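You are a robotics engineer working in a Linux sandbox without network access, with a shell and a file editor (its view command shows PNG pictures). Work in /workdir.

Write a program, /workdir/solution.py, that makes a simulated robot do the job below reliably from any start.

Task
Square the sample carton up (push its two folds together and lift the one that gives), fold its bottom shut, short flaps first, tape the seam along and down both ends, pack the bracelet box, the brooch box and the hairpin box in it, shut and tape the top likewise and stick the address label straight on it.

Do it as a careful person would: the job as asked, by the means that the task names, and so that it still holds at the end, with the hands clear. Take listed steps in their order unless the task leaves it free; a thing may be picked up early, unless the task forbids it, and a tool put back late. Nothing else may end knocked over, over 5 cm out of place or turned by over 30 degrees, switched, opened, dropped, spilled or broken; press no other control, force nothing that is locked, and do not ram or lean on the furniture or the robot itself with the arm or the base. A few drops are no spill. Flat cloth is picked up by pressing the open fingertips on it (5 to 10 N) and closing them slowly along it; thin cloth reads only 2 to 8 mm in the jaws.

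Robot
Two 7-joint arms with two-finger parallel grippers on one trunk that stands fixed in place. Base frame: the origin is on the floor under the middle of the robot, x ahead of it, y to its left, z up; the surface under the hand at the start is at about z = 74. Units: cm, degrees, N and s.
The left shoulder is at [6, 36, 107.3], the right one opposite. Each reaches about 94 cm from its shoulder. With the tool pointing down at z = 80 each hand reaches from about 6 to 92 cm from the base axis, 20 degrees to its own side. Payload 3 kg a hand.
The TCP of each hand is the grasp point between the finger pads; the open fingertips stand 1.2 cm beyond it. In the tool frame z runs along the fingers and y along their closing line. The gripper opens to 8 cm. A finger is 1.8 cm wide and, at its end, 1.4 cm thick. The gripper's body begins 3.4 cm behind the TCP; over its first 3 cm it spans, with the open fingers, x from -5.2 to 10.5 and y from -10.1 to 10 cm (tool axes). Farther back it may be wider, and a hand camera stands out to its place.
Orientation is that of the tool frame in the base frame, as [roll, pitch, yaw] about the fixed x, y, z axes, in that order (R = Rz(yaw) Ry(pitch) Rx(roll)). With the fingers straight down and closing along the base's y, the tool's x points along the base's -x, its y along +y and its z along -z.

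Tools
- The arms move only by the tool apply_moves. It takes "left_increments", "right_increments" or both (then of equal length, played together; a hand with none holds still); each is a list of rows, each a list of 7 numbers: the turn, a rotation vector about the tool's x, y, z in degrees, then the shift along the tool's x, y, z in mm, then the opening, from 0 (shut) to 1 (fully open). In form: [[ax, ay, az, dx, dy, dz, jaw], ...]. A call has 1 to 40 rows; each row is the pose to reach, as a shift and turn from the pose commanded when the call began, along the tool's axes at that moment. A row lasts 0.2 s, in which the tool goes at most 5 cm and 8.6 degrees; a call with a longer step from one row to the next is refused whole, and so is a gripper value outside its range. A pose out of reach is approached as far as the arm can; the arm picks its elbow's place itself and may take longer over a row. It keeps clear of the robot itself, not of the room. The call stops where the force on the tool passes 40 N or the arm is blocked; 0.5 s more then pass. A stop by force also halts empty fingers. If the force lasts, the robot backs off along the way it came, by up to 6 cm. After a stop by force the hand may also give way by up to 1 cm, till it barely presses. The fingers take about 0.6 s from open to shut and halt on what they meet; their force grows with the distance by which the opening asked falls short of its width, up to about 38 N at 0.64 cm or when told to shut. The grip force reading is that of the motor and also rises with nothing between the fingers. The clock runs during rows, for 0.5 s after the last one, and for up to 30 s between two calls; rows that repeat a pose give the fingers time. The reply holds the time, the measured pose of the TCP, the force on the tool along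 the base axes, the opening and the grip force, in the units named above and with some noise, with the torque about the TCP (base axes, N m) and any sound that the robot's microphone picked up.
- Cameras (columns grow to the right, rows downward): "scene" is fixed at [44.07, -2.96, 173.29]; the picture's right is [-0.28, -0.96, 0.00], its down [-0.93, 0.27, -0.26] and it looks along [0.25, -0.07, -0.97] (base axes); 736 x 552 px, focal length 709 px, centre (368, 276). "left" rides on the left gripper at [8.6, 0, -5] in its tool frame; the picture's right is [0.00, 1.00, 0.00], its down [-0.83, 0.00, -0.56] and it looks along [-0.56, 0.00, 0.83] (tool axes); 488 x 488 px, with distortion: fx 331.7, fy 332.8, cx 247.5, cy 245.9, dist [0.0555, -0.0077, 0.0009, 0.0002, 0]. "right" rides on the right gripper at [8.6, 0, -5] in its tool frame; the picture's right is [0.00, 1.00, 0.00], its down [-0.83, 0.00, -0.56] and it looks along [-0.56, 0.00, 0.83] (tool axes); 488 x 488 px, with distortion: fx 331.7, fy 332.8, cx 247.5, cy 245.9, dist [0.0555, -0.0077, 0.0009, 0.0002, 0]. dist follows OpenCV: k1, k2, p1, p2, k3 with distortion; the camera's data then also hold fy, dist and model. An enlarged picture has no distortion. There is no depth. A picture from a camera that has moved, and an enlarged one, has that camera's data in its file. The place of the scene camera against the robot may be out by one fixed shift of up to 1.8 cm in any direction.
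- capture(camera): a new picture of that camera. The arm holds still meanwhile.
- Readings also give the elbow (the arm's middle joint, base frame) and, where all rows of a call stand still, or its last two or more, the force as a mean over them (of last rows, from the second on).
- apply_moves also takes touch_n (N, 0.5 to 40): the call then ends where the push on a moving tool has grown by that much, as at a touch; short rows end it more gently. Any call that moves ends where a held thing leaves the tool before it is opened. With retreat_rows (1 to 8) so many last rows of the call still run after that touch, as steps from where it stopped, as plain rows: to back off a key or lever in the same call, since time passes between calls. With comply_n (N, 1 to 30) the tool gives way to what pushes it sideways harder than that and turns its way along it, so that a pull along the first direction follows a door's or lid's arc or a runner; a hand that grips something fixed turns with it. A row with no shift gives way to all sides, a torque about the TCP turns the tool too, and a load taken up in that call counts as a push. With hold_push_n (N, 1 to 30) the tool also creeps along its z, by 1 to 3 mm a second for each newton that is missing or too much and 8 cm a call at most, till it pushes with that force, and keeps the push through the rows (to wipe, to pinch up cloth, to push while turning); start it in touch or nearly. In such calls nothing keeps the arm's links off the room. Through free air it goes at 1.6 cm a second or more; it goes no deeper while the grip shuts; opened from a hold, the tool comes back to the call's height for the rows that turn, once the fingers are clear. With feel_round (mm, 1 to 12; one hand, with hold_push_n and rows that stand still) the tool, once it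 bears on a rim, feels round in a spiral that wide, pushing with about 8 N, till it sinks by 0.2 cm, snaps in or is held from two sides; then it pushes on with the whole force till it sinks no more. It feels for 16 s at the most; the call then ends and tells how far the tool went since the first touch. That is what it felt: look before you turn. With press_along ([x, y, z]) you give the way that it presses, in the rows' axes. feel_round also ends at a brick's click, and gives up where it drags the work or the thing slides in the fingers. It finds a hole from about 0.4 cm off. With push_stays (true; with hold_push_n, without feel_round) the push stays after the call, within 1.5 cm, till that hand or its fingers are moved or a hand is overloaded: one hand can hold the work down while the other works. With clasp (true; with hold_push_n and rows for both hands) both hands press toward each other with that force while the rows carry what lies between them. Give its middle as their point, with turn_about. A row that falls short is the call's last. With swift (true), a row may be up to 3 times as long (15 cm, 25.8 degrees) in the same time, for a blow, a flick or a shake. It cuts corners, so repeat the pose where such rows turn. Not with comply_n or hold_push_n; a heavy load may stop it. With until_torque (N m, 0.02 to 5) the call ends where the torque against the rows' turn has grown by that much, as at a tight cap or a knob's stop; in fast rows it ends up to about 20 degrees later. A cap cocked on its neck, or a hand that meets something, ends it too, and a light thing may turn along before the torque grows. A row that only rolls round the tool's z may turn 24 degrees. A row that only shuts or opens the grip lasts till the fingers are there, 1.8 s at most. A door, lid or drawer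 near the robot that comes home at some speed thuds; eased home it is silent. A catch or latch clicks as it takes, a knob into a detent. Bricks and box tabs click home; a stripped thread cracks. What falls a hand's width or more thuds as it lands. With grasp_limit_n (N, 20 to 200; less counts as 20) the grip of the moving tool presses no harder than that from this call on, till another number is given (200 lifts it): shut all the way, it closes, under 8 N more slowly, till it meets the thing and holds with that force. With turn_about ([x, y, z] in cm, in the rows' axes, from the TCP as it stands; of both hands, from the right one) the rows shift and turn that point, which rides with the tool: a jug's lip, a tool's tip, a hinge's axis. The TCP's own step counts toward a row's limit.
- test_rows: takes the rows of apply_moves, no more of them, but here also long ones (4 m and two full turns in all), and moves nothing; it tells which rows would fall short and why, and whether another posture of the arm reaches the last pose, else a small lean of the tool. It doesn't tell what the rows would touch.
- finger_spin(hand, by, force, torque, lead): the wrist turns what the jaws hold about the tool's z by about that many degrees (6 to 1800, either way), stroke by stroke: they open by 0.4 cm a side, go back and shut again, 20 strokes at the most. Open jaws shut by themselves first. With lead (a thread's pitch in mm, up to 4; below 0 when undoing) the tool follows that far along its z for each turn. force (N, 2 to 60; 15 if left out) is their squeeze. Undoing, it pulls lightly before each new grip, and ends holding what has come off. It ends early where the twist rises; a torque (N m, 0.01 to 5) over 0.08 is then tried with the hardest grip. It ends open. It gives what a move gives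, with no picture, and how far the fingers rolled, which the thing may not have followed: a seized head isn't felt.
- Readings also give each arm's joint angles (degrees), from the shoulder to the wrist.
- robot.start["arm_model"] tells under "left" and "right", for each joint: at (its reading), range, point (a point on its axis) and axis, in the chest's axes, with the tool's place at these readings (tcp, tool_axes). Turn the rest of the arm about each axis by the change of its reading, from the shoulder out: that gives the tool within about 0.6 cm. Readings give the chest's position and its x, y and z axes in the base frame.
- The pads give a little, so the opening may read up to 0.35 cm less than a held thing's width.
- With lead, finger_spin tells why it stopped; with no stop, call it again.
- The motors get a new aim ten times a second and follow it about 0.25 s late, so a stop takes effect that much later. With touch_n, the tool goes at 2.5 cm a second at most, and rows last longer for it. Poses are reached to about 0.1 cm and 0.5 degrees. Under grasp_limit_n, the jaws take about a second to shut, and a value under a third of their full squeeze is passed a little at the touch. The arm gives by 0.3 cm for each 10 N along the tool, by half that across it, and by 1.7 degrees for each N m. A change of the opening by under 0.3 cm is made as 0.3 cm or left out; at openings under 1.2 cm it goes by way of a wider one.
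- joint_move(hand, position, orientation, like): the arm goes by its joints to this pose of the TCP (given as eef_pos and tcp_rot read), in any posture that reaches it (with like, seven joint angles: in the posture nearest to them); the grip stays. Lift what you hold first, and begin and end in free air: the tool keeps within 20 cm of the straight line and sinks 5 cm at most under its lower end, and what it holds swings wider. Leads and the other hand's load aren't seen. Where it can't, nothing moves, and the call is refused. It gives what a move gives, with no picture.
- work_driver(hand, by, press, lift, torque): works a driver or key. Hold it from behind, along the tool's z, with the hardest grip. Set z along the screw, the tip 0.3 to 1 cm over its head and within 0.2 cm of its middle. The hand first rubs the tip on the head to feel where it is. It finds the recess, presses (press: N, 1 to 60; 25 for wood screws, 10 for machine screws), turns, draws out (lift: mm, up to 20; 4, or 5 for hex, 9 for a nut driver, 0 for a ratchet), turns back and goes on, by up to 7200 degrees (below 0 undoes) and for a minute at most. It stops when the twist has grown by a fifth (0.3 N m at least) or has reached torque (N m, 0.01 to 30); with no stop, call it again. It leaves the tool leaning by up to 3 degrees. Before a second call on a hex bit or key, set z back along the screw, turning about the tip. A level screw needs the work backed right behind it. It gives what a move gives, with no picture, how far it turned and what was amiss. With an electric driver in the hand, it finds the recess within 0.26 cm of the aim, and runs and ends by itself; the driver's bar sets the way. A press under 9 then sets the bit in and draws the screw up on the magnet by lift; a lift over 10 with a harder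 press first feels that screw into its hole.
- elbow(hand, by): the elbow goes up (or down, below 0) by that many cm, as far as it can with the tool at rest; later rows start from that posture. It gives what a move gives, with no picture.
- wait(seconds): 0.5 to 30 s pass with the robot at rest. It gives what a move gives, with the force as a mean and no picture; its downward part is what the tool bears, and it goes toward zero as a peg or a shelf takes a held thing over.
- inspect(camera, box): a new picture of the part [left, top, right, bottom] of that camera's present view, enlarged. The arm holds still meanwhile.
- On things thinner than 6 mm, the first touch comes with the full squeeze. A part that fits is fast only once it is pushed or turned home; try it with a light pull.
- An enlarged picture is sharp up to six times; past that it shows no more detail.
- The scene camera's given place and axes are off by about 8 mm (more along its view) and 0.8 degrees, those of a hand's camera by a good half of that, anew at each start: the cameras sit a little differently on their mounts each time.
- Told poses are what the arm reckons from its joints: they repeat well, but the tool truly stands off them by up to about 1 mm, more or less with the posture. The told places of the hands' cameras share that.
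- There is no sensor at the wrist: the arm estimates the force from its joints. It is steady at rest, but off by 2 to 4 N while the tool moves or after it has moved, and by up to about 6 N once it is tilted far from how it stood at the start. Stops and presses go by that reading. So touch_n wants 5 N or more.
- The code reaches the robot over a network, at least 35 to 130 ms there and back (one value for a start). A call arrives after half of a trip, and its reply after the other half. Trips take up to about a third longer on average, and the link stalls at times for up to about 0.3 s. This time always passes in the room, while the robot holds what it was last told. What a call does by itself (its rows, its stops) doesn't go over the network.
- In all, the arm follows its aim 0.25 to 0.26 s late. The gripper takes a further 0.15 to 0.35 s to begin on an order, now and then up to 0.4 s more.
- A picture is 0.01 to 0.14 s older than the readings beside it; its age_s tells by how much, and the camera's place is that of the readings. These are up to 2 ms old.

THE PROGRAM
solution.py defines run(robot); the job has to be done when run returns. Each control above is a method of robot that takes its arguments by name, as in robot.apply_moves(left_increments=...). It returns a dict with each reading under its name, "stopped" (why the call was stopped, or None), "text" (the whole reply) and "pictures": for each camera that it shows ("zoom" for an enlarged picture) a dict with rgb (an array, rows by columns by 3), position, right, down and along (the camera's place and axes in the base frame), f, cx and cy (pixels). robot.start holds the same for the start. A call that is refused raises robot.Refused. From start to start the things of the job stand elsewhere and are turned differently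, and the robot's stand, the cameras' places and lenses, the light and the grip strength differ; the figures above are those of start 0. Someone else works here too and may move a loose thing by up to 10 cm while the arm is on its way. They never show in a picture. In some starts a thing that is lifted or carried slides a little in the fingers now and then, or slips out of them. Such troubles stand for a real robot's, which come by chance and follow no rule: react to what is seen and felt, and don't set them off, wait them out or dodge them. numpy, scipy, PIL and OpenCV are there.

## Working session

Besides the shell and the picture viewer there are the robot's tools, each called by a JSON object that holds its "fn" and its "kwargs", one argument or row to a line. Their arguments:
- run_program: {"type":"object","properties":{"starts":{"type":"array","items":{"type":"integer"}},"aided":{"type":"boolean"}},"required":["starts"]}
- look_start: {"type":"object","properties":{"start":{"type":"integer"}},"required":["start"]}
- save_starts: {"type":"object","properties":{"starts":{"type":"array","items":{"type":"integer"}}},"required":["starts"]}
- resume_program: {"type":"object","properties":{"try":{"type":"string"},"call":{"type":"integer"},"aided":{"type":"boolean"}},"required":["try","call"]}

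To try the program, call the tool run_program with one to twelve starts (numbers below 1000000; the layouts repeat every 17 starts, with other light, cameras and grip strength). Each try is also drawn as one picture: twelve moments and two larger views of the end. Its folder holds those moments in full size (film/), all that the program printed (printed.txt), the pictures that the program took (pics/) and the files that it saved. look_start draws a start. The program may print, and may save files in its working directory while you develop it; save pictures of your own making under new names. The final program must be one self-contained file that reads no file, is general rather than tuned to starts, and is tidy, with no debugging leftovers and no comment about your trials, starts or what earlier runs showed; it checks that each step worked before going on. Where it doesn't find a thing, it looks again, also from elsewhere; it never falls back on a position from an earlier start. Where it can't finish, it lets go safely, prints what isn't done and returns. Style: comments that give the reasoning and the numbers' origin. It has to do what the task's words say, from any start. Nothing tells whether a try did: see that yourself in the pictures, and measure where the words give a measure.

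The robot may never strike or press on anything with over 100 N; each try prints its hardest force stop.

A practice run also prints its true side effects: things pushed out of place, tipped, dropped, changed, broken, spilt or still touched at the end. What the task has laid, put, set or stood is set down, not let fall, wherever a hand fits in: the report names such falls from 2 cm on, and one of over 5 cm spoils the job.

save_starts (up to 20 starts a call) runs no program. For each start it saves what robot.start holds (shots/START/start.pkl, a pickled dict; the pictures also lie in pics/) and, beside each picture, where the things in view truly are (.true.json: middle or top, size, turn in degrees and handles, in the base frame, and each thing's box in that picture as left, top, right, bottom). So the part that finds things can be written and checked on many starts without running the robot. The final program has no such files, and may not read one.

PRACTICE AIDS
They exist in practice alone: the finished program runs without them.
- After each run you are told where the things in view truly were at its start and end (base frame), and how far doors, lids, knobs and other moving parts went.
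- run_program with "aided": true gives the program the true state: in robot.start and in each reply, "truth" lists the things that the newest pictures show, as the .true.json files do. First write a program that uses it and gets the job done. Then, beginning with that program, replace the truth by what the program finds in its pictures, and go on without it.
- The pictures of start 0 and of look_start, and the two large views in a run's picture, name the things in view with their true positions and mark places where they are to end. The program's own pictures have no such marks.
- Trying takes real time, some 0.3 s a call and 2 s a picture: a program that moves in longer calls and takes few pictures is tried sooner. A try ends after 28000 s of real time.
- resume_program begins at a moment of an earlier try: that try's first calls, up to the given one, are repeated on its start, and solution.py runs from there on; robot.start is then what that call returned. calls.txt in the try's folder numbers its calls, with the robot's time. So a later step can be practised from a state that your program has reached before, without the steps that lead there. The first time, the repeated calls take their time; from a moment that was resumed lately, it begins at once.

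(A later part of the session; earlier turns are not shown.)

```bash
cd /workdir; sed -n 480,1000p src/d_job.py
```

```text
        goal = replace(k, c=self.work_place, heading=self.SEAM)

        def both(k, off):
            return {hand: tip_at(k.c - (11.36 + off) * k.inward(hand) + (k.rim - 2.5) * Z, tool(k.inward(hand), 50, -Z), -0.9, OPEN)
                    for hand in HANDS}
        arms.hop(both(k, 2.5), 106, {'left': self.ELBOW_IN})
        arms.move(both(k, -0.55), step=0.5)      # about 13 N
        way = [both(replace(k, c=k.c + t * (goal.c - k.c), heading=k.heading + t * wrap(goal.heading - k.heading)), -0.55)
               for t in np.linspace(0, 1, 9)]
        self.next_carton = goal
        arms.move({hand: [poses[hand] for poses in way] for hand in HANDS}, step=1, turn=3, settle=2)
        arms.move(both(goal, 3), step=0.7)
        self.carton = goal
        self.view_carton()

    # ------------------------------------------------------------ flaps

    def crease_short_flaps(self):
        """Fold both short flaps so far past level that they rest there.

        A crease keeps about two thirds of the angle that it is held at for some seconds. Each hand
        straddles an end wall and closes its inner finger on it, with the flap in between. The top flaps
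        come from farther back and lack the walls' friction, so they are pressed closer.
        """
        arms, k = self.arms, self.carton
        closest = 1.3 if k.stage == 'bottom up' else 1.0

        def both(inner, up, gap=OPEN):
            poses = {}
            for hand in ('right', 'left'):
                m = k.inward(hand)
                # The cameras are on the near side, turned outward a little to clear each other.
                camera = -k.n * cosd(12) - m * sind(12)
                poses[hand] = Pose(k.c + (inner - gap / 2 - 11) * m + (k.rim + up) * Z, tool(m, 8, camera), gap)
            return poses

        def follow(*points, **options):
            poses = [both(*point) for point in points]
            arms.move({hand: [pose[hand] for pose in poses] for hand in HANDS}, **options)
        if min(k.flaps[side] for side in SHORT_FLAPS) < 40:
            arms.hop(both(-2.8, 4.2), k.rim + 20)
            follow((-0.5, 4.0), (1.4, 3.4), (2.4, 2.0), step=0.8)
        else:
            arms.hop(both(2.4, 6), k.rim + 20)
        follow((2.4, -2.2), step=0.8, settle=2)
        pinch = closest, -2.2, 2 * closest + 0.6
        with contextlib.suppress(Slip):     # the robot takes a flap that slides along a finger for a thing lost
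            follow((1.3, -2.2, 3.2), pinch, step=0.8, settle=3)
        follow(pinch, step=0.8, settle=3)
        arms.wait(8)
        follow((2.3, -2.2), step=1, settle=5)
        follow((2.3, 6), step=1, settle=3)
        self.carton = k.folded(left=100, right=100)
        self.view_carton(*SHORT_FLAPS)
        if min(self.carton.flaps[side] for side in SHORT_FLAPS) < 86:
            raise Snag('a short flap has sprung back')
        self.creased.add(k.stage)

    def spread_long_flaps(self):
        """Bend the long flaps outward, far past where they should rest, to make room for a hand."""
        arms = self.arms
        k = self.carton

        def both(angle, lean, inward=0, up=0):
            poses = {}
            for hand, side in (('right', 'near'), ('left', 'far')):
                m = k.inward(side)
                poses[hand] = tip_at(k.on_flap(side, angle, 5.5, 1) + (inward + 0.18) * m + up * Z, tool(m, lean, -m), 0.9, OPEN)
            return poses
        arms.hop(both(0, 25, 2, 4), 107)
        way = [both(0, 25, 2)] + [both(*step) for step in (
            (0, 25), (-20, 25), (-40, 25), (-60, 15), (-80, 8), (-100, 0), (-115, 0), (-130, 0))]
        arms.move({hand: [poses[hand] for poses in way] for hand in HANDS}, step=0.8, settle=2)
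        arms.move(both(-60, 0, 0, 4))
        self.carton = k.folded(near=-75, far=-75)
        self.view_carton(*LONG_FLAPS)

    @staticmethod
    def behind_flap(k, side, angle, along, out=4.8):
        """Open jaws on the outside of a long flap. They grip too well to slide, so they follow its arc."""
        m = k.inward(side)
        lean = float(np.interp(angle, (-30, 0, 90), (20, 25, 38)))
        R = tool(m, lean, -Z)
        if angle < -lean:       # the flap's edge lies on the fingers' sides
            point = k.on_flap(side, angle, FLAP, -1) + (FLAP - out) * R[:, 2]
        else:
            point = k.on_flap(side, angle, out, -1)
        return tip_at(point + along * k.a, R, float(np.interp(angle + lean, (70, 110), (-0.9, 0.9))), OPEN)

    def shut_long_flaps(self):
        """Shut both long flaps, one under each hand, then hold both down with the left hand alone."""
        arms, k = self.arms, self.carton
        sides = {'right': 'near', 'left': 'far'}

        def at(hand, angle):
            return self.behind_flap(k, sides[hand], angle, 5.5 if hand == 'right' else 0)
        # Both hands meet their flaps at once and end at once, so that their pushes on the carton cancel.
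        ways = {hand: [at(hand, angle) for angle in np.linspace(k.flaps[side] - 5, 90, 13)] for hand, side in sides.items()}
        arms.hop({hand: way[0] + (-2.5 * k.inward(sides[hand])) for hand, way in ways.items()}, k.rim + 18)
        # A short flap that stands too high would jam them, and would then have to be creased again.
        self.creased.discard(k.stage)
        arms.move(ways, step=0.8, settle=2)
        self.creased.add(k.stage)
        self.carton = k.folded(near=40, far=40)
        arms.move({hand: way[-1] + (-0.45 * Z) for hand, way in ways.items()}, step=0.3)
        arms.wait(8)

        # The left hand lets its flap rise and comes back from the left end, a finger on either side of the seam.
        def straddle(angle):
            return tip_at(k.on_flap('far', angle, 6, -1) - 8 * k.a - 1.7 * k.n, tool(k.a, 20, -k.a), 0.9, 3.4)
        back = [at('left', angle) for angle in (75, 60, 45, 30, 15)]
        arms.go('left', back + [back[-1] + (6 * Z + k.n)], step=1.5)
        arms.hop({'left': straddle(10).at_height(k.rim + 18)}, k.rim + 18)
        seen = self.eyes.carton(self.eyes.look('left'), k.folded(near=90, far=40))
        if np.linalg.norm(seen.c - k.c) > 1.5 or abs(seen.heading - k.heading) > 5:
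            raise Snag('the carton has slid away under the hands')
        arms.go('left', straddle(10) + 3 * Z, step=4.5)
        arms.go('left', [straddle(angle) for angle in (10, 25, 40, 55, 70, 80, 90)], step=0.8)
        arms.shift('left', -0.6 * Z, step=0.3, settle=2)
        arms.go('right', [arms.aim['right'] + 1.5 * Z, arms.aim['right'] + (8 * Z - 5 * k.n)])
        self.carton, self.next_carton = k.folded(near=90, far=90), self.carton
        self.view_carton(hands=['right'], apart=18)

    # ------------------------------------------------------------ the tape gun

    def gun_ready(self):
        """Whether the gun lies so that the right hand can take it for taping."""
        gun = self.gun
        return (on_its_plate(gun) and abs(gun.heading) < 40 and gun.p[0] > 40 and gun.p[1] < -44
                and self.arms.spare_reach('right', gun @ gun_grip()) > 0)

    def gun_in_place(self):
        return np.linalg.norm(self.gun.p - self.gun_home.p) < 2.5 and angle_between(self.gun.R, self.gun_home.R) < 10

    def grasp_handle(self, grip):
        """Look at the gun from above, again if it has moved, and shut the jaws on its handle."""
        arms = self.arms
        for attempt in range(4):
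            arms.go('right', arms.within_reach('right', self.gun @ grip + 11 * Z), settle=2)
            was, self.gun = self.gun, self.eyes.gun(self.eyes.look('right'), self.gun)
            pose = self.gun @ grip
            if np.linalg.norm(self.gun.p - was.p) < 1.5:
                arms.go('right', pose + 4.5 * Z)
                if not arms.go('right', pose + 1.1 * Z, step=0.5, touch_n=8):
                    break
        else:
            raise Snag("the fingers do not get down beside the gun's handle")
        arms.go('right', pose, step=0.3)
        arms.grip('right', 0, grasp_limit_n=200)
        if not 1.7 < arms.width('right') < 3.6:       # it measures 2.2 by 3.1
            raise Snag("the gun's handle is not between the fingers")

    def take_gun(self):
        # Leaning 2 degrees more and 0.2 cm deeper than it will hold it, the hand presses on the handle's tail.
        grip = Pose(vec(5.3, 0, -0.15), tool(X, 29, X), 4.8)
        pose = self.gun @ grip
        # Elbow out and wrist turned over: from the usual posture the last joint would not go far enough.
        bearing = heading_of(pose.p - SHOULDER['right'])
        self.arms.hop({'right': pose + 18 * Z}, 104, {'right': [bearing - 50, 45, 38, 120, -90, 10, bearing - 120 - self.gun.heading]})
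        self.grasp_handle(grip)
        self.gun_home = self.gun_home or self.gun

    def gun_way(self, gun, grip):
        """The hand's way, in three legs, from just over a lying gun to upright beyond the carton's right end.

        The gun is heavy and might slip, so it stays 4.5 cm over the table, just enough to pass a gift box.
        It is drawn back from the leaflet before it swings round.
        """
        k, start = self.carton, (gun @ grip).p
        stations = [(*start[:2], gun.heading, 0), (min(start[0], 57), max(start[1], -68), gun.heading, 27),
                    (58, -52, k.heading - 45, 35), (*(k.c + 25 * k.a)[:2], k.heading - 90, 90)]

        def pose(x, y, heading, pitch):
            R = turned(Z, heading) @ turned(Y, pitch)
            return Pose(vec(x, y, TABLE + 4.5 + (R @ (grip.p - NOSE_TIP))[2]), R @ grip.R)
        return [[pose(*values) for values in np.linspace(a, b, 6)] for a, b in itertools.pairwise(stations)]

    def carry_gun(self, legs):
        for leg in legs:
            self.arms.lower_elbow('right', 112)
            self.arms.go('right', leg)

    def lay_gun(self, grip, legs):
        """Take the held gun along a way and lay it down where it was first taken from."""
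        arms, pose = self.arms, self.gun_home @ grip
        self.put_down = None
        self.carry_gun(legs)
        arms.go('right', pose + 1.5 * Z)
        arms.go('right', pose + (-1 * Z), step=0.3, touch_n=5)
        arms.grip('right', 4.8)
        arms.go('right', pose.opened(4.8) + 18 * Z, settle=2)
        self.gun = self.eyes.gun(self.eyes.look('right'), self.gun_home)

    def put_gun_back(self):
        self.arms.park('left')
        self.take_gun()
        self.arms.shift('right', 4.5 * Z, step=1.5)
        self.lay_gun(gun_grip(), [[self.gun_home @ gun_grip() + 4.5 * Z]])

    def tail_grips(self, gun):
        """The ways to take a gun by the tail of its handle, each after the room that it leaves."""
        u, tail = unit(level(gun.R[:, 0])), gun.place(TAIL)
        tail[2] = max(tail[2], TABLE + TIP + 0.5)
        others, own = self.solids(but='gun'), [(gun @ pose, size) for pose, size in (HANDLE, GUN_BODY)]
        for lean, side in itertools.product((10, 0, 20, -10, 30, -25, 40), (-1, 1)):
            pose = Pose(tail, tool(u, lean, side * u), 4.8)
            hand = self.arms.outline('right', pose)
            room = min(self.room_for('right', pose, others), 2 * clearance(hand, own), 6 * (hand[:, 2].min() - TABLE), 2.5)
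            yield room - abs(lean - 10) / 100, pose

    def gun_room(self, gun):
        return max(map(first, self.tail_grips(gun)))

    def free_gun(self):
        """Slide a fallen gun by its roll toward the open part of the table.

        On edge it would only rock, so it is first tipped onto a side, onto the plate if there is room.
        """
        gun, blocks = self.gun, self.solids(but='gun')
        roll, w = gun.place(ROLL), gun.R[:, 2]
        top = roll + min(2.4 / max(abs(w[2]), 0.01), 5.35 / max(np.linalg.norm(level(w)), 0.01)) * Z

        def tipping(shift):
            landing = ring(level(roll + shift) + GUN_LEVEL * Z, 5.35)
            return min(clearance(landing, blocks), self.eyes.margin(landing).min() - 3, 1) - 0.1 * shift @ w

        def sliding(shift):
            passing = min(clearance((gun + t * shift).place(GUN_OUTLINE), blocks) for t in (0.3, 0.6, 1))
            return (self.gun_room(gun + shift) + 2 * min(passing, 0.5) + min(self.eyes.margin(roll + shift) - 12, 0)
                    - 0.1 * np.linalg.norm(level(gun.p + shift) - (58, -55, 0)))
        if abs(w[2]) < 0.5:
            # The fingertips rise a little with the roll's rim as it tips.
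            shift = self.pick([8 * side * unit(level(w)) + 0.6 * Z for side in (1, -1)], tipping)
        else:
            shift = self.pick([d * direction(heading) for d in (7, 14) for heading in range(0, 360, 20)], sliding)
        self.nudge(top, shift, blocks + [(gun @ HANDLE[0], HANDLE[1])])
        self.take_stock(1)

    def right_gun(self):
        """Hang a fallen gun from the tail of its handle and lay it down again, plate down, where it can be taken."""
        arms, gun, blocks = self.arms, self.gun, self.solids(but='gun')
        _, pose = self.pick(self.tail_grips(gun), first)
        arms.give_way('left', pose.p)
        arms.hop({'right': pose + 14 * Z}, max(104, self.carton.height + 14))
        self.grasp_handle(gun.inverse() @ pose)
        length = NOSE_TIP[0] - TAIL[0] + 0.7      # it creeps a little in the jaws
        # It can only swing about the jaws' closing line. That settles on which side the camera must end.
        on_edge, closing = arms.width('right') > 2.65, gun.R.T @ pose.R[:, 1]
        facing = np.sign(closing[2] if on_edge else -closing[1])
        ahead = direction(0 if facing < 0 else -20)       # so the last joint has room
        camera = facing * ahead

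        def rising(nose, angle, lean):
            """The hand holds the tail of a gun that stands on its nose, at this angle from the vertical."""
            back, up = length * sind(angle), length * cosd(angle) - NOSE_TIP[2] * sind(angle)
            return Pose(level(nose) - back * ahead + (TABLE + up) * Z, tool(ahead, lean, camera))
        # The jaws' friction lifts the nose when it is still 20 to 40 degrees short of hanging straight.
        # The hand leans by the first figure, so that the gun hangs nearly straight once the hand is upright.
        held, u = arms.aim['right'], unit(level(gun.R[:, 0]))
        leaning = Pose(held.p + 8 * Z, tool(u, 20, level(held.R[:, 0])))
        arms.go('right', arms.column('right', held, leaning.p[2])
                + arms.column('right', leaning, max(gun.place(ROLLER)[2], TABLE + 3) + length), step=1)
        nose = max((vec(76, y, 0) for y in (-58, -66, -50, -74)),
                   key=lambda nose: min(3, clearance(nose + TABLE * Z + spots(-14 * X, 34, 20), blocks)))
        hanging = spots(0 * X, 16, 16, 4) + length * Z
        arms.carry('right', rising(nose - 8 * ahead, 0, 0) + 3 * Z, hanging, blocks)
        # Leaning the hand brings the nose ahead on whichever side it hung. On the arc that follows, the
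        # nose comes down at the same spot whatever its angle.
        arms.go('right', [rising(nose, 0, 40) + 2 * Z] + [
            rising(nose, angle, np.interp(angle, (25, 55), (40, 12))) for angle in range(0, 91, 10)], step=1.5)
        laid = arms.aim['right']
        if on_edge:
            # Taken across the plate, it now stands on its roller. Past 20 degrees it tips onto the plate.
            arms.go('right', Pose(laid.p + 1.5 * Z + 3 * np.cross(Z, ahead), turned(ahead, -35) @ laid.R), turn=3)
        arms.grip('right', OPEN)
        arms.go('right', [arms.aim['right'] + (-5 * arms.aim['right'].R[:, 2]), laid.opened(OPEN) + (16 * Z + 8 * ahead)], settle=2)
        self.gun = self.eyes.gun(self.eyes.look('right'), lying_at(
            nose - (length + TAIL[0]) * ahead + GUN_LEVEL * Z, heading_of(ahead)))

    # ------------------------------------------------------------ taping

    def check_tape(self):
        gaps = self.eyes.tape_gaps(self.view_carton(), self.carton)
        self.tape_checked = True
        if gaps:
            self.taped.remove(self.carton.stage)
            self.next_carton = self.carton.folded(near=40, far=40)
            raise Snag('there is no tape ' + ' or '.join(gaps))

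    def tape_seam(self):
        """Roll the tape up the right end wall, along the seam and down the left end wall, and cut it there."""
        self.shut_long_flaps()
        arms, eyes, k = self.arms, self.eyes, self.carton
        top, grip = k.rim + 0.2, gun_grip()
        self.next_carton = k.folded(near=40, far=40)

        def roller(s, up, lean=0):
            """The roller's axle s along the way from the middle and `up` over the top; the gun leans forward."""
            R = turned(-k.n, lean) @ np.column_stack([-Z, k.a, -k.n])
            return Pose(k.c - s * k.a + (top + up) * Z - R @ ROLLER, R) @ grip

        def way_back():
            """Clear of the carton, over its top if need be, and home by the legs that the gun has come."""
            held = arms.aim['right'] @ grip.inverse()
            legs = [leg[::-1] for leg in self.gun_way(self.gun_home, grip)[::-1]]
            s = (k.c - held.place(ROLLER)) @ k.a
            if held.p[1] < -44:
                return legs[2 if held.heading > -45 else 1:]
            if s < -11:
                return [[roller(-19, -3)]] + legs
            return [[roller(s + 3, 3.5, 30), roller(0, 3.5), roller(-19, 3.5)]] + legs
        self.take_gun()
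        self.put_down = lambda: self.lay_gun(grip, way_back())
        arms.shift('right', 4.5 * Z, step=1.5)
        self.carry_gun(self.gun_way(self.gun, grip))
        arms.go('right', roller(-16, 0.8), settle=3)
        facing, own = eyes.look(*HANDS)
        turn = eyes.gun_turn(facing, own.tool)
        grip = gun_grip(eyes.gun_slide(own, turn), turn)
        arms.go('right', roller(-15, -5.3, -10))
        # The axle is 12.55 from the middle when the roller touches an end wall; the rest is pressure. Sideways
        # the gun yields in the jaws at about 5 N, so the way leads ever deeper to keep that force up.
        arms.go('right', [roller(-13.2, -5.3, -10), roller(-11.1, -5.3, -10)], step=0.4, settle=2)
        arms.go('right', roller(-10.4, -0.7, -10), step=0.4, settle=1)
        # The roller would catch on the flaps' edge: it passes 0.5 cm over it and then comes down.
        arms.go('right', [roller(-12.2, -0.3, -5), roller(-12.2, 0.8), roller(-11.6, 1.8), roller(-10.6, 1.8)], step=0.4)
        arms.go('right', roller(-10.6, 1.0), step=0.3, settle=2)
        arms.go('right', roller(-2, 1.0), step=0.7)

        # The tape now holds the flaps. The left hand clears the way and steadies the carton from the far side.
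        hold = Pose(k.c - 2 * k.a + 6.3 * k.n + (top + 1.5) * Z, tool(-k.n, 35, -Z), 4.8)
        arms.go('left', [arms.aim['left'] + 6 * Z, replace(arms.aim['left'], p=k.c - 16 * k.a + 14 * k.n + (top + 12) * Z)])
        arms.swing('left', hold + (6 * Z + 3 * k.n), [-20, 60, 50, 80, 20, 90, -110])
        arms.go('left', hold + 1 * Z)
        arms.go('left', hold + (-1 * Z), step=0.4, settle=2)
        grip = gun_grip(eyes.gun_slide(*eyes.look('right'), turn), turn)
        # The blade trails the roller: the gun leans forward to keep it off the wall, and back again to cut.
        # Leaning, it yields in the jaws, so the roller goes well past the edge before it comes down.
        arms.go('right', [roller(3, 1, 20), roller(9, 1, 50)], step=1, turn=3)
        arms.go('right', [roller(11.5, 1, 55), roller(13.4, 0.8, 62), roller(13.2, -0.6, 66), roller(11.6, -0.8, 66),
                          roller(11.2, -2, 66), roller(11, -5, 66)], step=0.4, turn=2, settle=2)
        arms.go('right', [roller(11.4, -5, 54), roller(11.5, -5, 46), roller(11.9, -5, 30)], step=0.5, turn=2, settle=2)
        self.taped.add(k.stage)
        self.tape_checked, self.next_carton = False, None
        arms.go('right', roller(15, -5, 30), step=0.5)
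        arms.shift('left', 8 * Z + 3 * k.n)
        self.lay_gun(grip, way_back())

    def turn_over(self):
        """Clamp the end walls between the open hands and roll the carton over about its seam."""
        arms, k = self.arms, self.carton
        held = 84.5         # a little below the weight's middle, clear of the walls' lower edge
        stood = TABLE + k.rim + CARD - held

        def both(c, z, roll, pitch, off=0):
            poses = {}
            for hand in ('right', 'left'):
                m, edge = k.inward(hand), 0.9 * np.sign(pitch)
                R = tool(m, 90 - pitch, Z)
                # 0.5 cm inside the wall's face gives a clamping force of about 12 N.
                p = (0.5 - 11.36 - off) * m + edge * Z - R @ vec(edge, 0, TIP)
                poses[hand] = Pose(c + z * Z, turned(k.a, roll)) @ Pose(p, R, OPEN)
            return poses
        arms.hop(both(k.c, held, 0, 26, 5), 106, {'right': [9, 46, -8, 94, 56, 88, 32], 'left': [16, 24, 16, 136, 144, 41, 8]})
        arms.move(both(k.c, held, 0, 26), step=0.5, settle=2)
        to = self.work_place
        turned_over = Carton(to, k.heading, 'upright', 180 - k.skew)
        self.next_carton, self.put_down = turned_over, functools.partial(self.lower, *HANDS)
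        way = [both(k.c, held + 4, 0, 20)] + [both(to, 94, roll, 0) for roll in (0, 60, 120, 180)] + [both(to, stood + 3, 180, -40)]
        arms.move({hand: [poses[hand] for poses in way] for hand in HANDS}, step=2, turn=6)
        arms.move(both(to, stood - 0.3, 180, -40), step=0.15, touch_n=6)
        self.put_down = None
        arms.move({hand: arms.aim[hand] + (-3 * k.inward(hand)) for hand in HANDS}, step=0.7)
        self.carton = turned_over
        self.view_carton()

    # ------------------------------------------------------------ label

    def label_grip(self):
        # Any flatter than 50 degrees from the vertical, the hand's body would meet the table.
        R = tool(X, 50, Y)
        return self.label @ Pose(vec(1.6 - LABEL[0] / 2, 0, 0.3) - TIP * R[:, 2], R, 3.6)

    def room_at_label(self, shift=0 * X):
        """What the shut carton, so shifted, leaves of the room that the hand needs before the label."""
        k, pose = self.carton, self.label_grip()
        hand = np.vstack([self.arms.outline('left', pose + back * self.label.R[:, 0]) for back in (0, -3, -6)])
        return clearance(hand, [(lying_at(k.c + shift + (TABLE + 5) * Z, k.heading), vec(LONG, WIDE, WALL) + CARD)])

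    def make_room_at_label(self):
        """Slide the shut carton aside by as little as will do."""
        self.view_carton()
        k, others = self.carton, self.solids(but='carton')

        def merit(shift):
            outline = lying_at(k.c + shift + TABLE * Z, k.heading).place(spots(0 * X, LONG, WIDE))
            return min(self.room_at_label(shift), self.eyes.margin(outline).min() + 2, clearance(outline, others), 3)
        shift = max((d * direction(heading) for d in range(3, 22, 2) for heading in range(-180, -44, 15)), key=merit)
        self.nudge(k.c + (k.rim + CARD / 2) * Z, shift, others, OPEN)
        self.carton = replace(k, c=k.c + shift)
        self.view_carton()

    def stick_label(self):
        """Peel the label off by its overhang and lay it, far end first, along the top's far flap."""
        arms = self.arms
        arms.park('right')
        pose, u = self.label_grip(), self.label.R[:, 0]
        arms.hop({'left': pose + (9 * Z - 6 * u)}, 102, {'left': [-heading_of(pose.p - SHOULDER['left']) - 40, 58, 48, 95, -125, 35, 12]})
        for attempt in range(3):
            was, self.label = self.label, self.eyes.label(self.eyes.look('left'), self.label)
            pose, u = self.label_grip(), self.label.R[:, 0]
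            if self.room_at_label() < 0.5:
                return
            if np.linalg.norm(self.label.p - was.p) < 1.5:
                break
            arms.go('left', pose + (9 * Z - 6 * u), settle=2)
        arms.go('left', pose + (1 * Z - 4 * u))
        arms.go('left', pose, step=1)
        arms.grip('left', 0)
        arms.go('left', [pose.opened(0) + rise for rise in (2 * Z, 5 * Z + u, 9 * Z + 2 * u, 15 * Z + 2 * u)], step=1)
        self.view_carton(hands=['right'], apart=22)
        k = self.carton
        top = k.rim + CARD / 2

        def lay(along, up, gap=0):
            return Pose(k.c + WIDE / 4 * k.n + along * k.a + (top + up) * Z, tool(k.a, 50, k.n), gap)

        def dab(along, up, lean):
            return tip_at(k.c + WIDE / 4 * k.n + along * k.a + (top + up) * Z, tool(-k.a, lean, k.a), 0.9 * (lean > 0), 3.2)
        # Its free end hangs 7.2 cm ahead of the TCP and 8.6 cm below it.
        arms.go('left', lay(-1.7, 13))
        arms.go('left', [lay(-1.7, 8.8), lay(-2, 8.2), lay(-3.2, 6), lay(-4.4, 4), lay(-5, 2.6)], step=0.7)
        # The glue holds the lower finger too: the right hand pins the label while the left one pulls away.
        arms.go('right', [dab(8, 8, 20), dab(4, 1, 20)])
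        arms.go('right', dab(4, -0.4, 20), step=0.4, settle=2)
        arms.grip('left', 1)
        arms.go('left', [lay(-6.5, 2.8, 1), lay(-8.5, 3.5, 1), lay(-12, 8, 1), lay(-14, 14, 1)], step=0.5)
        arms.park('left')
        for along in (4.6, 2.3, 0, -2.3, -4.6):
            arms.go('right', [arms.aim['right'] + 2 * Z, dab(along, 1.5, 0)])
            arms.go('right', dab(along, -0.3, 0), step=0.5, settle=3)
        self.eyes.stuck_label(self.view_carton(), lying_at(k.c + WIDE / 4 * k.n + top * Z, k.heading))
        self.labelled = True

    # ------------------------------------------------------------ all of it

    def next_step(self):
        """What the state of the things calls for."""
        k = self.carton
        astray = self.gun_home and not self.gun_in_place()
        if astray and not self.gun_ready():
            return self.right_gun if self.gun_room(self.gun) > 1 else self.free_gun
        if self.boxes_on_edge():
            return self.tip_box
        if not self.tape_checked:
            return self.check_tape
        if astray and 'upright' in self.taped:
            return self.put_gun_back
        if k.stage != 'upright' and self.boxes_in_the_way():
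            return self.clear_workplace
        if k.stage == 'lying':
            return self.drag_flat if not self.lies_in_place(2.5, 7) else self.open_tube if k.skew < 10 else self.stand_tube
        if 'upright' in self.taped:
            return None if self.labelled else self.stick_label if self.room_at_label() > 0.5 else self.make_room_at_label
        if k.skew < 80:
            return self.square_up
        if not self.stands_in_place():
            return self.slide_carton
        if k.stage in self.taped:
            return self.turn_over
        if k.stage == 'upright' and self.boxes:
            return self.spread_long_flaps if max(k.flaps[side] for side in LONG_FLAPS) > -50 else self.pack
        return self.tape_seam if k.stage in self.creased else self.crease_short_flaps

    def let_go(self, trouble):
        """Set down what is still held, open the jaws, and draw the hands back and up."""
        arms = self.arms
        put_down, self.put_down = self.put_down, None
        if put_down and not isinstance(trouble, Slip):
            with contextlib.suppress(*self.troubles):
                put_down()
        for hand in HANDS:
            with contextlib.suppress(*self.troubles):
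                arms.grip(hand, min(OPEN, arms.width(hand) + 2), grasp_limit_n=200)
                if arms.aim[hand].p[2] < 104:
                    arms.shift(hand, -4 * arms.aim[hand].R[:, 2], step=1)
                    arms.rise(110, hand)
            if arms.aim[hand].p[2] < 104:
                with contextlib.suppress(*self.troubles):
                    arms.unwind(hand, 110)

    def left_undone(self):
        parts = {'shutting and taping the bottom': 'bottom up' in self.taped,
                 **{f'packing the {name} box': name in self.packed for name in BOXES},
                 'shutting and taping the top': 'upright' in self.taped, 'sticking the label on': self.labelled}
        return [part for part, done in parts.items() if not done]

    def work(self):
        """Work through the steps; after a setback let go, look round and go on from what is seen."""
        tries = collections.Counter()
        for setbacks in range(16):
            try:
                self.take_stock(setbacks)
                while (step := self.next_step()) and tries[step] < 10:
                    tries[step] += 1
                    step()
                return
            except self.troubles as trouble:
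                print('Setback:', trouble)
                self.let_go(trouble)


def run(robot):
    job = Job(robot)
    job.work()
    with contextlib.suppress(*job.troubles):
        job.arms.park(*HANDS)
    undone = job.left_undone()
    print('Not done: ' + ', '.join(undone) + '.' if undone else 'The carton is packed, taped and labelled.')
```

```bash
cd /workdir; cat dev.py; cat tools/res.sh tools/full.sh tools/bad.sh tools/story.sh; ls runs | tail -20; ls tools
```

```text
"""dev driver: logging, comparison with truth, dumps, resume"""
import sys, pickle, os, traceback, time, builtins
sys.path.insert(0,'/workdir')
src=''.join(open(f'/workdir/src/{f}').read() for f in sorted(os.listdir('/workdir/src')) if f.endswith('.py'))
if not os.path.exists('/workdir/prog.py') or open('/workdir/prog.py').read()!=src: open('/workdir/prog.py','w').write(src)
import prog as P
from prog import *
np.set_printoptions(precision=2, suppress=True, linewidth=150)
class D: q=[]; live=False; n=0; truth={}; seen={}; step=''; last=None
def log(*a):
    if D.live:
        with open('log.txt','a') as f: builtins.print(*a, file=f)
def fmt(v,n=1): return '['+' '.join(f'{x:.{n}f}' for x in v)+']'
WATCH=('blue tape gun','label feeder','bracelet box','brooch box','hairpin box','sample carton')
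def note(rep):
    for t in rep.get('truth') or []:
        k=t['name'].replace('sample carton ',''); old=D.truth.get(k)
        if k in WATCH and old and np.linalg.norm(np.subtract(t['centre'],old['centre']))>1.5: log(f"#  moved {k} {fmt(old['centre'])} y{old['yaw']:.0f} (#{D.seen[k]}) -> {fmt(t['centre'])} y{t['yaw']:.0f} t{t['tilt']}")
        D.truth[k]=t; D.seen[k]=D.n
_call=P.Arms.call
def call(self,control,**kw):
    D.n+=1
    try: rep=_call(self,control,**kw)
    except self.robot.Refused as e: log(f'#{D.n} REFUSED {control}',e); D.n-=1; raise
    if control in ('apply_moves','joint_move','wait','elbow'):
        hs=[h for h in HANDS if h+'_increments' in kw or kw.get('hand')==h] or HANDS
        o=''
        for h in hs:
            o+=f" {h[0].upper()}{fmt(self.pose(h).p)} F{fmt(self.force(h),0)} w{self.width(h):.1f}"+(f"/{rep[h+'_grip_force']:.0f}" if rep[h+'_grip_force']>3 else '')
            q=np.array(rep[h+'_joint angles']); lo=np.array([-164,-99,-164,6,-164,-33,-209]); hi=np.array([164,99,164,174,164,179,119])
            if control in ('joint_move','elbow') or np.minimum(q-lo,hi-q).min()<8 or (D.q and h in D.q): o+=' q'+fmt(q,0)+f" el{rep[h+'_elbow'][2]:.0f}"
        extra=[l[:170] for l in rep['text'].split('\n') if not l.startswith(('left_','right_','clock','chest','left joints','right joints','stop','truth'))]
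        log(f"#{D.n} {control[0]}{o}",(rep['stopped'] or '')[8:110],*extra)
    note(rep)
    return rep
P.Arms.call=call
def fresh(k): return D.seen.get(k,-9)>=D.n-3
def tpose(t,off=0): return lying_at(t['centre'],t['yaw']+off)
def true_box(name,guess=None): return tpose(D.truth[name+' box'],90)
def true_gun():
    t=D.truth['blue tape gun']; h,c=vec(*t['handles'][0]),vec(*t['centre']); yaw=t['yaw']; best=None
    for pitch in range(-60,61):
        for sg in (1,-1):
            cr=cosd(t['tilt'])/cosd(pitch)
            if abs(cr)>1.002: continue
            R=turned(Z,yaw)@turned(Y,pitch)@turned(X,sg*math.degrees(math.acos(np.clip(cr,-1,1)))); e=np.linalg.norm(h+R@vec(9.3,1.7,0)-c)
            e+=max(0,73.7-min((h+R@p)[2]-r for p,r in ((ROLLER,1.2),(vec(-5.7,0,0),1))))
            if best is None or e<best[0]: best=e,R
    return Pose(h,best[1])
def rpy(g): return fmt(Rotation.from_matrix(g.R).as_euler('xyz',degrees=True),0)
def true_held(tl):
    t=D.truth['blue tape gun']; h,c=tl.inverse().place([t['handles'][0],t['centre']]); u=unit((c-h)*(1,0,1)); v=-Y
    return Pose((h+c-9.3*u)/2*(1,0,1),np.column_stack([u,v,np.cross(u,v)])).inverse()
def true_label(): return tpose(D.truth['address label'],90)
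def true_carton(g):
    t=D.truth['sample carton']; a=direction(t['yaw']); n=np.cross(Z,a)
    sk=[(D.seen[k],v(D.truth[k]['now'])) for k,v in (('left wall',lambda x:x),('right wall',lambda x:x),('back wall',lambda x:180-x)) if k in D.truth]
    sk=max(sk)[1] if sk else 2
    c=level(t['centre'])
    if g.stage=='lying': return replace(g,c=c+7.5*cosd(sk)*a,heading=t['yaw'],skew=sk)
    w='bottom' if g.stage=='bottom up' else 'top'
    names=dict(left='left',right='right',near='front',far='back') if w=='bottom' else dict(left='left',right='right',near='back',far='front')
    fl={s:(D.truth[f'{k} {w} flap']['now'] if fresh(f'{k} {w} flap') else g.flaps[s]) for s,k in names.items()}
    if w=='bottom': c=c+7.5*direction(t['yaw']+sk)+0.18*n
    else: sk=180-sk; c=c-7.5*direction(t['yaw']+sk)-0.18*n
    return replace(g,c=c,heading=t['yaw'],skew=sk,flaps=fl)
def show(k): return f"{k.stage[:3]} {fmt(k.c[:2])} h{k.heading:.1f} sk{k.skew:.0f} "+' '.join(f'{s[0]}{v:.0f}' for s,v in k.flaps.items() if k.stage!='lying')
def dump(kind,views,**kw):
    if not D.live: return
    ps=[]
    for v in views:
        d=dict(v.data); d['png']=cv2.imencode('.png',d.pop('rgb'))[1]; d.pop('truth',None); ps.append(d)
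    os.makedirs('looks',exist_ok=True)
    pickle.dump(dict(kind=kind,step=D.step,pictures=ps,truth={k:v for k,v in D.truth.items() if fresh(k)},**kw),open(f'looks/{D.n:04d}_{kind}.pkl','wb'))
_vi=P.View.__init__
def vi(self,picture,hand,tl,cam): _vi(self,picture,hand,tl,cam); self.data={**picture,'hand':hand,'tool':(tl.p,tl.R,tl.gap)}
P.View.__init__=vi
_acc=P.Eyes.accept
def acc(self,what,found,*a): D.last=found; return _acc(self,what,found,*a)
P.Eyes.accept=acc
def tell(what,p,truth,key,period=360,more=''):
    o=f'e{D.last.edges:.2f} c{D.last.colour:.2f}'; bad=False
    try:
        t=truth(); t=lying_at(t.c,t.heading) if isinstance(t,Carton) else t
        d=(t.R.T@(p.p-t.p))[:2]; a=wrap(p.heading-t.heading,period); bad=fresh(key) and (np.abs(d).max()>0.6 or abs(a)>2.5)
        o=f"err{fmt(d)} {a:.1f} "+o+('' if fresh(key) else ' stale')+(f" tilt{D.truth[key]['tilt']}" if D.truth[key]['tilt'] not in(0,90,180) else '')
    except KeyError: pass
    log('!!' if bad else '  ',what,o,more)
def guarded(f):
    def g(self,*a,**k):
        try: return f(self,*a,**k)
        except Snag as e:
            if D.step!='stock' or f.__name__ not in('lying_carton','carton','box','gun'): log('!! unseen',e,f'e{D.last.edges:.2f} c{D.last.colour:.2f} #{D.n}' if D.last else '')
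            raise
    return g
def T(f):
    try: return f()
    except KeyError: return None
class Eyes2(P.Eyes):
    def calibrate(self,views):
        dump('survey',views); pickle.dump(D.truth,open('looks/survey_truth.pk','wb')); super().calibrate(views); pickle.dump(self.cameras,open('cameras.pk','wb'))
    @guarded
    def gun(self,views,guess=None):
        t=T(true_gun); guess and dump('gun',views,guess=guess,true=t)
        r=super().gun(views,guess); tell(f'gun {fmt(r.p[:2])} {rpy(r)}',r,true_gun,'blue tape gun'); return r
    @guarded
    def fallen_gun(self,views):
        t=T(true_gun); dump('stock',views,guess=None,true=t)
        if t: log('   true gun',fmt(t.p),rpy(t),'' if fresh('blue tape gun') else 'stale')
        r=super().fallen_gun(views); tell(f'gun {fmt(r.p)} {rpy(r)}',r,true_gun,'blue tape gun',more=f's{D.last.score:.0f}'); return r
    @guarded
    def label(self,views,guess=None):
        if guess: dump('label',views,guess=guess,true=T(true_label))
        r=super().label(views,guess); tell(f'label {fmt(r.p[:2])} {r.heading:.0f}',r,true_label,'address label'); return r
    @guarded
    def box(self,name,views,guess=None,*a):
        if guess: dump('box',views,guess=guess,true=T(lambda:true_box(name)),name=name)
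        r=super().box(name,views,guess,*a); tell(f'{name} {fmt(r.p[:2])} {r.heading:.0f}',r,lambda:true_box(name),name+' box',180); return r
    @guarded
    def fallen_box(self,name,views):
        r=super().fallen_box(name,views); t=D.truth.get(name+' box')
        log('!!' if t and (r.R[2,2]<.5)!=(60<t['tilt']<120) else '  ','fallen',name,fmt(r.p),rpy(r),t and (t['centre'],t['tilt'])); return r
    @guarded
    def lying_carton(self,views,skew):
        r=super().lying_carton(views,skew); tell('carton '+show(r),lying_at(r.c,r.heading),lambda:true_carton(r),'sample carton'); return r
    @guarded
    def carton(self,views,guess,loose=(),swing=30):
        t=T(lambda:true_carton(guess)); dump('carton',views,guess=guess,true=t,loose=loose); r=super().carton(views,guess,loose,swing)
        tell('carton '+show(r),lying_at(r.c,r.heading),lambda:true_carton(r),'sample carton',more='true '+' '.join(f"{(t.skew if n=='skew' else t.flaps[n]):.0f}" for n in loose) if t and loose else ''); return r
    @guarded
    def gun_turn(self,view,hand):
        dump('gunturn',[view],hand=hand,true=T(lambda:true_held(hand))); r=super().gun_turn(view,hand); log(f'   gun turn {r:.1f} e{D.last.edges:.2f}'); return r
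    @guarded
    def gun_slide(self,view,turn):
        t=T(lambda:true_held(view.tool)); dump('gunslide',[view],true=t,turn=turn); s=super().gun_slide(view,turn); r=gun_grip(s,turn); sl=lambda g: math.degrees(math.asin(g.R[0,2]))
        if t: e=t.place(r.inverse().place(ROLLER))-ROLLER
        log('!!' if t and (abs(e[0])>.3 or abs(e[2])>.7) else '  ',f'gun slide {s:.2f} e{D.last.edges:.2f}',round(sl(r),1),*(['true',fmt(t.p,2),round(sl(t),1),'roller err',fmt(e)] if t else [])); return s
    @guarded
    def stuck_label(self,views,guess):
        dump('stuck',views,guess=guess); r=super().stuck_label(views,guess); q=guess.inverse()@r
        tell(f'stuck {fmt(q.p[:2])} {q.heading:.1f}',r,true_label,'address label',180); return r
class Halt(Exception): pass
class Job2(P.Job):
    count=0; until=None; most=99; cap=45
    def next_step(self):
        step=super().next_step()
        if not step: return step
        if self.count>=self.cap: raise Halt()
        pickle.dump(dict(n=D.n,truth=D.truth,seen=D.seen,aim=self.arms.aim,job={k:v for k,v in self.__dict__.items() if k not in('arms','eyes','troubles','until','most','random') and not callable(v)},eyes={k:v for k,v in self.eyes.__dict__.items() if k!='arms'}),open(f'state{self.count}.pk','wb'))
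        D.step=step.__name__
        if self.until and D.step==self.until[0]:
            self.until[1]-=1
            if self.until[1]<=0: raise Halt()
        log(f'STEP {self.count} {D.step} call {D.n}'); self.count+=1
        return step
    def take_stock(self,setbacks):
        if D.resumed: D.resumed=False; return
        D.step='stock'; super().take_stock(max(setbacks,int(self.carton is not None)))
    def let_go(self,trouble):
        e=sys.exc_info()[1]; tb=[f for f in traceback.extract_tb(e.__traceback__) if f.filename.endswith('prog.py')]
        log(f'!! SETBACK #{D.n}',str(e)[:140],' '.join(f'{f.name}:{f.lineno}' for f in tb[1:3]))
        self.most-=1
        if self.most<0: raise Halt()
        super().let_go(trouble)
    def note_packed(self,names,views):
        dump('packed',views,names=list(names),carton=self.carton); k=self.carton; names=list(names)
        super().note_packed(names,views)
        for name in names:
          if name+' box' in D.truth:
            t=D.truth[name+' box']; d=vec(*t['centre'])-k.c
            log('!!' if (name in self.packed)!=(abs(d@k.a)<11 and abs(d@k.n)<7.5) else '  ','packed',name in self.packed,name,round(d@k.a,1),round(d@k.n,1),t['centre'][2],round(wrap(t['yaw']+90-k.heading,180)),t['tilt'])
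def drive(robot,state=None,first=0,until=None,most=3,patch=None,at=None):
    D.live=True; D.n=0; D.truth={}; D.seen={}; D.resumed=bool(state); D.last=None
    job=Job2(robot); job.eyes=Eyes2(job.arms); job.most=most
    if until: n,_,c=until.partition(':'); job.until=[n,int(c or 1)]
    if state:
        s=pickle.load(open(f'/workdir/runs/{state}/state{first}.pk','rb')); D.n=s['n']; D.truth=s['truth']; D.seen=s['seen']
        job.__dict__.update(s['job']); job.eyes.__dict__.update(s['eyes']); job.arms.aim=s['aim']; pickle.dump(job.eyes.cameras,open('cameras.pk','wb')); open('parent','w').write(state)
    if at: D.n=at; D.resumed=False; job.arms.aim={h:job.arms.pose(h) for h in HANDS}
    note(robot.start)
    if patch: patch(job)
    try:
        job.work(); job.arms.park(*HANDS); log('DONE',D.n,job.left_undone())
    except Halt: log('HALT',D.n)
    except Exception as e: log('!! CRASH',repr(e)[:200],''.join(traceback.format_tb(e.__traceback__)[-3:]))
#!/bin/bash
# res.sh run step [until] [most]: write a resuming solution.py and tell the call
r=$(basename $(ls -d /workdir/runs/$1 | tail -1))
printf "import sys; sys.path.insert(0,'/workdir')\nimport dev\ndef run(robot): dev.drive(robot,state='$r',first=$2,until='$3',most=${4:-1})\n" > /workdir/solution.py
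echo $r $(python3 -c "
import sys,pickle; sys.path.insert(0,'/workdir'); import dev
print(pickle.load(open('/workdir/runs/$r/state$2.pk','rb'))['n'])")
#!/bin/bash
# full.sh [until[:n]] [most setbacks]
printf "import sys; sys.path.insert(0,'/workdir')\nimport dev\ndef run(robot): dev.drive(robot,until='$1',most=${2:-3})\n" > /workdir/solution.py
cd /workdir; python3 -c "import dev"
#!/bin/bash
# bad.sh run_glob: only the troubles
for r in $(ls -d /workdir/runs/$1* | sort -V); do echo "== $(basename $r) $(grep -c ^STEP $r/log.txt) steps; $(grep ^STEP $r/log.txt | tail -1); $(tail -1 $r/log.txt | cut -c1-80)"; grep -E "^!!|passed its limit" $r/log.txt | cut -c1-${2:-170} | head -${3:-12}; done
#!/bin/bash
r=$(ls -d /workdir/runs/${1}* | sort -V | tail -1); basename $r; grep -E "^(!!|STEP|HALT|DONE|   true gun|   gun \[|#[0-9]+ REF)" $r/log.txt | grep -v "SETBACK.*dropped" | cut -c1-${3:-130} | head -${2:-70}
100_start111
100_start112
100_start114
100_start115
101_start114
102_start109
103_start131
103_start132
104_start119
104_start120
104_start121
104_start122
104_start123
104_start124
104_start125
104_start126
104_start127
104_start128
104_start129
104_start130
bad.sh
brief.sh
drop.sh
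dry.py
ed.py
ends.py
full.sh
gunk.py
gunk2.py
gunk3.py
gunk4.py
gunrect.py
k.py
labk.py
last.sh
lay2.py
layouts.py
log.sh
look.py
montage.py
nulltest.py
pics.py
res.sh
sheet.py
stocks.py
story.sh
t_cal.py
t_carve.py
t_either.py
t_fallen.py
t_gun6.py
t_looks.py
t_survey.py
t_wood.py
vis.py
```

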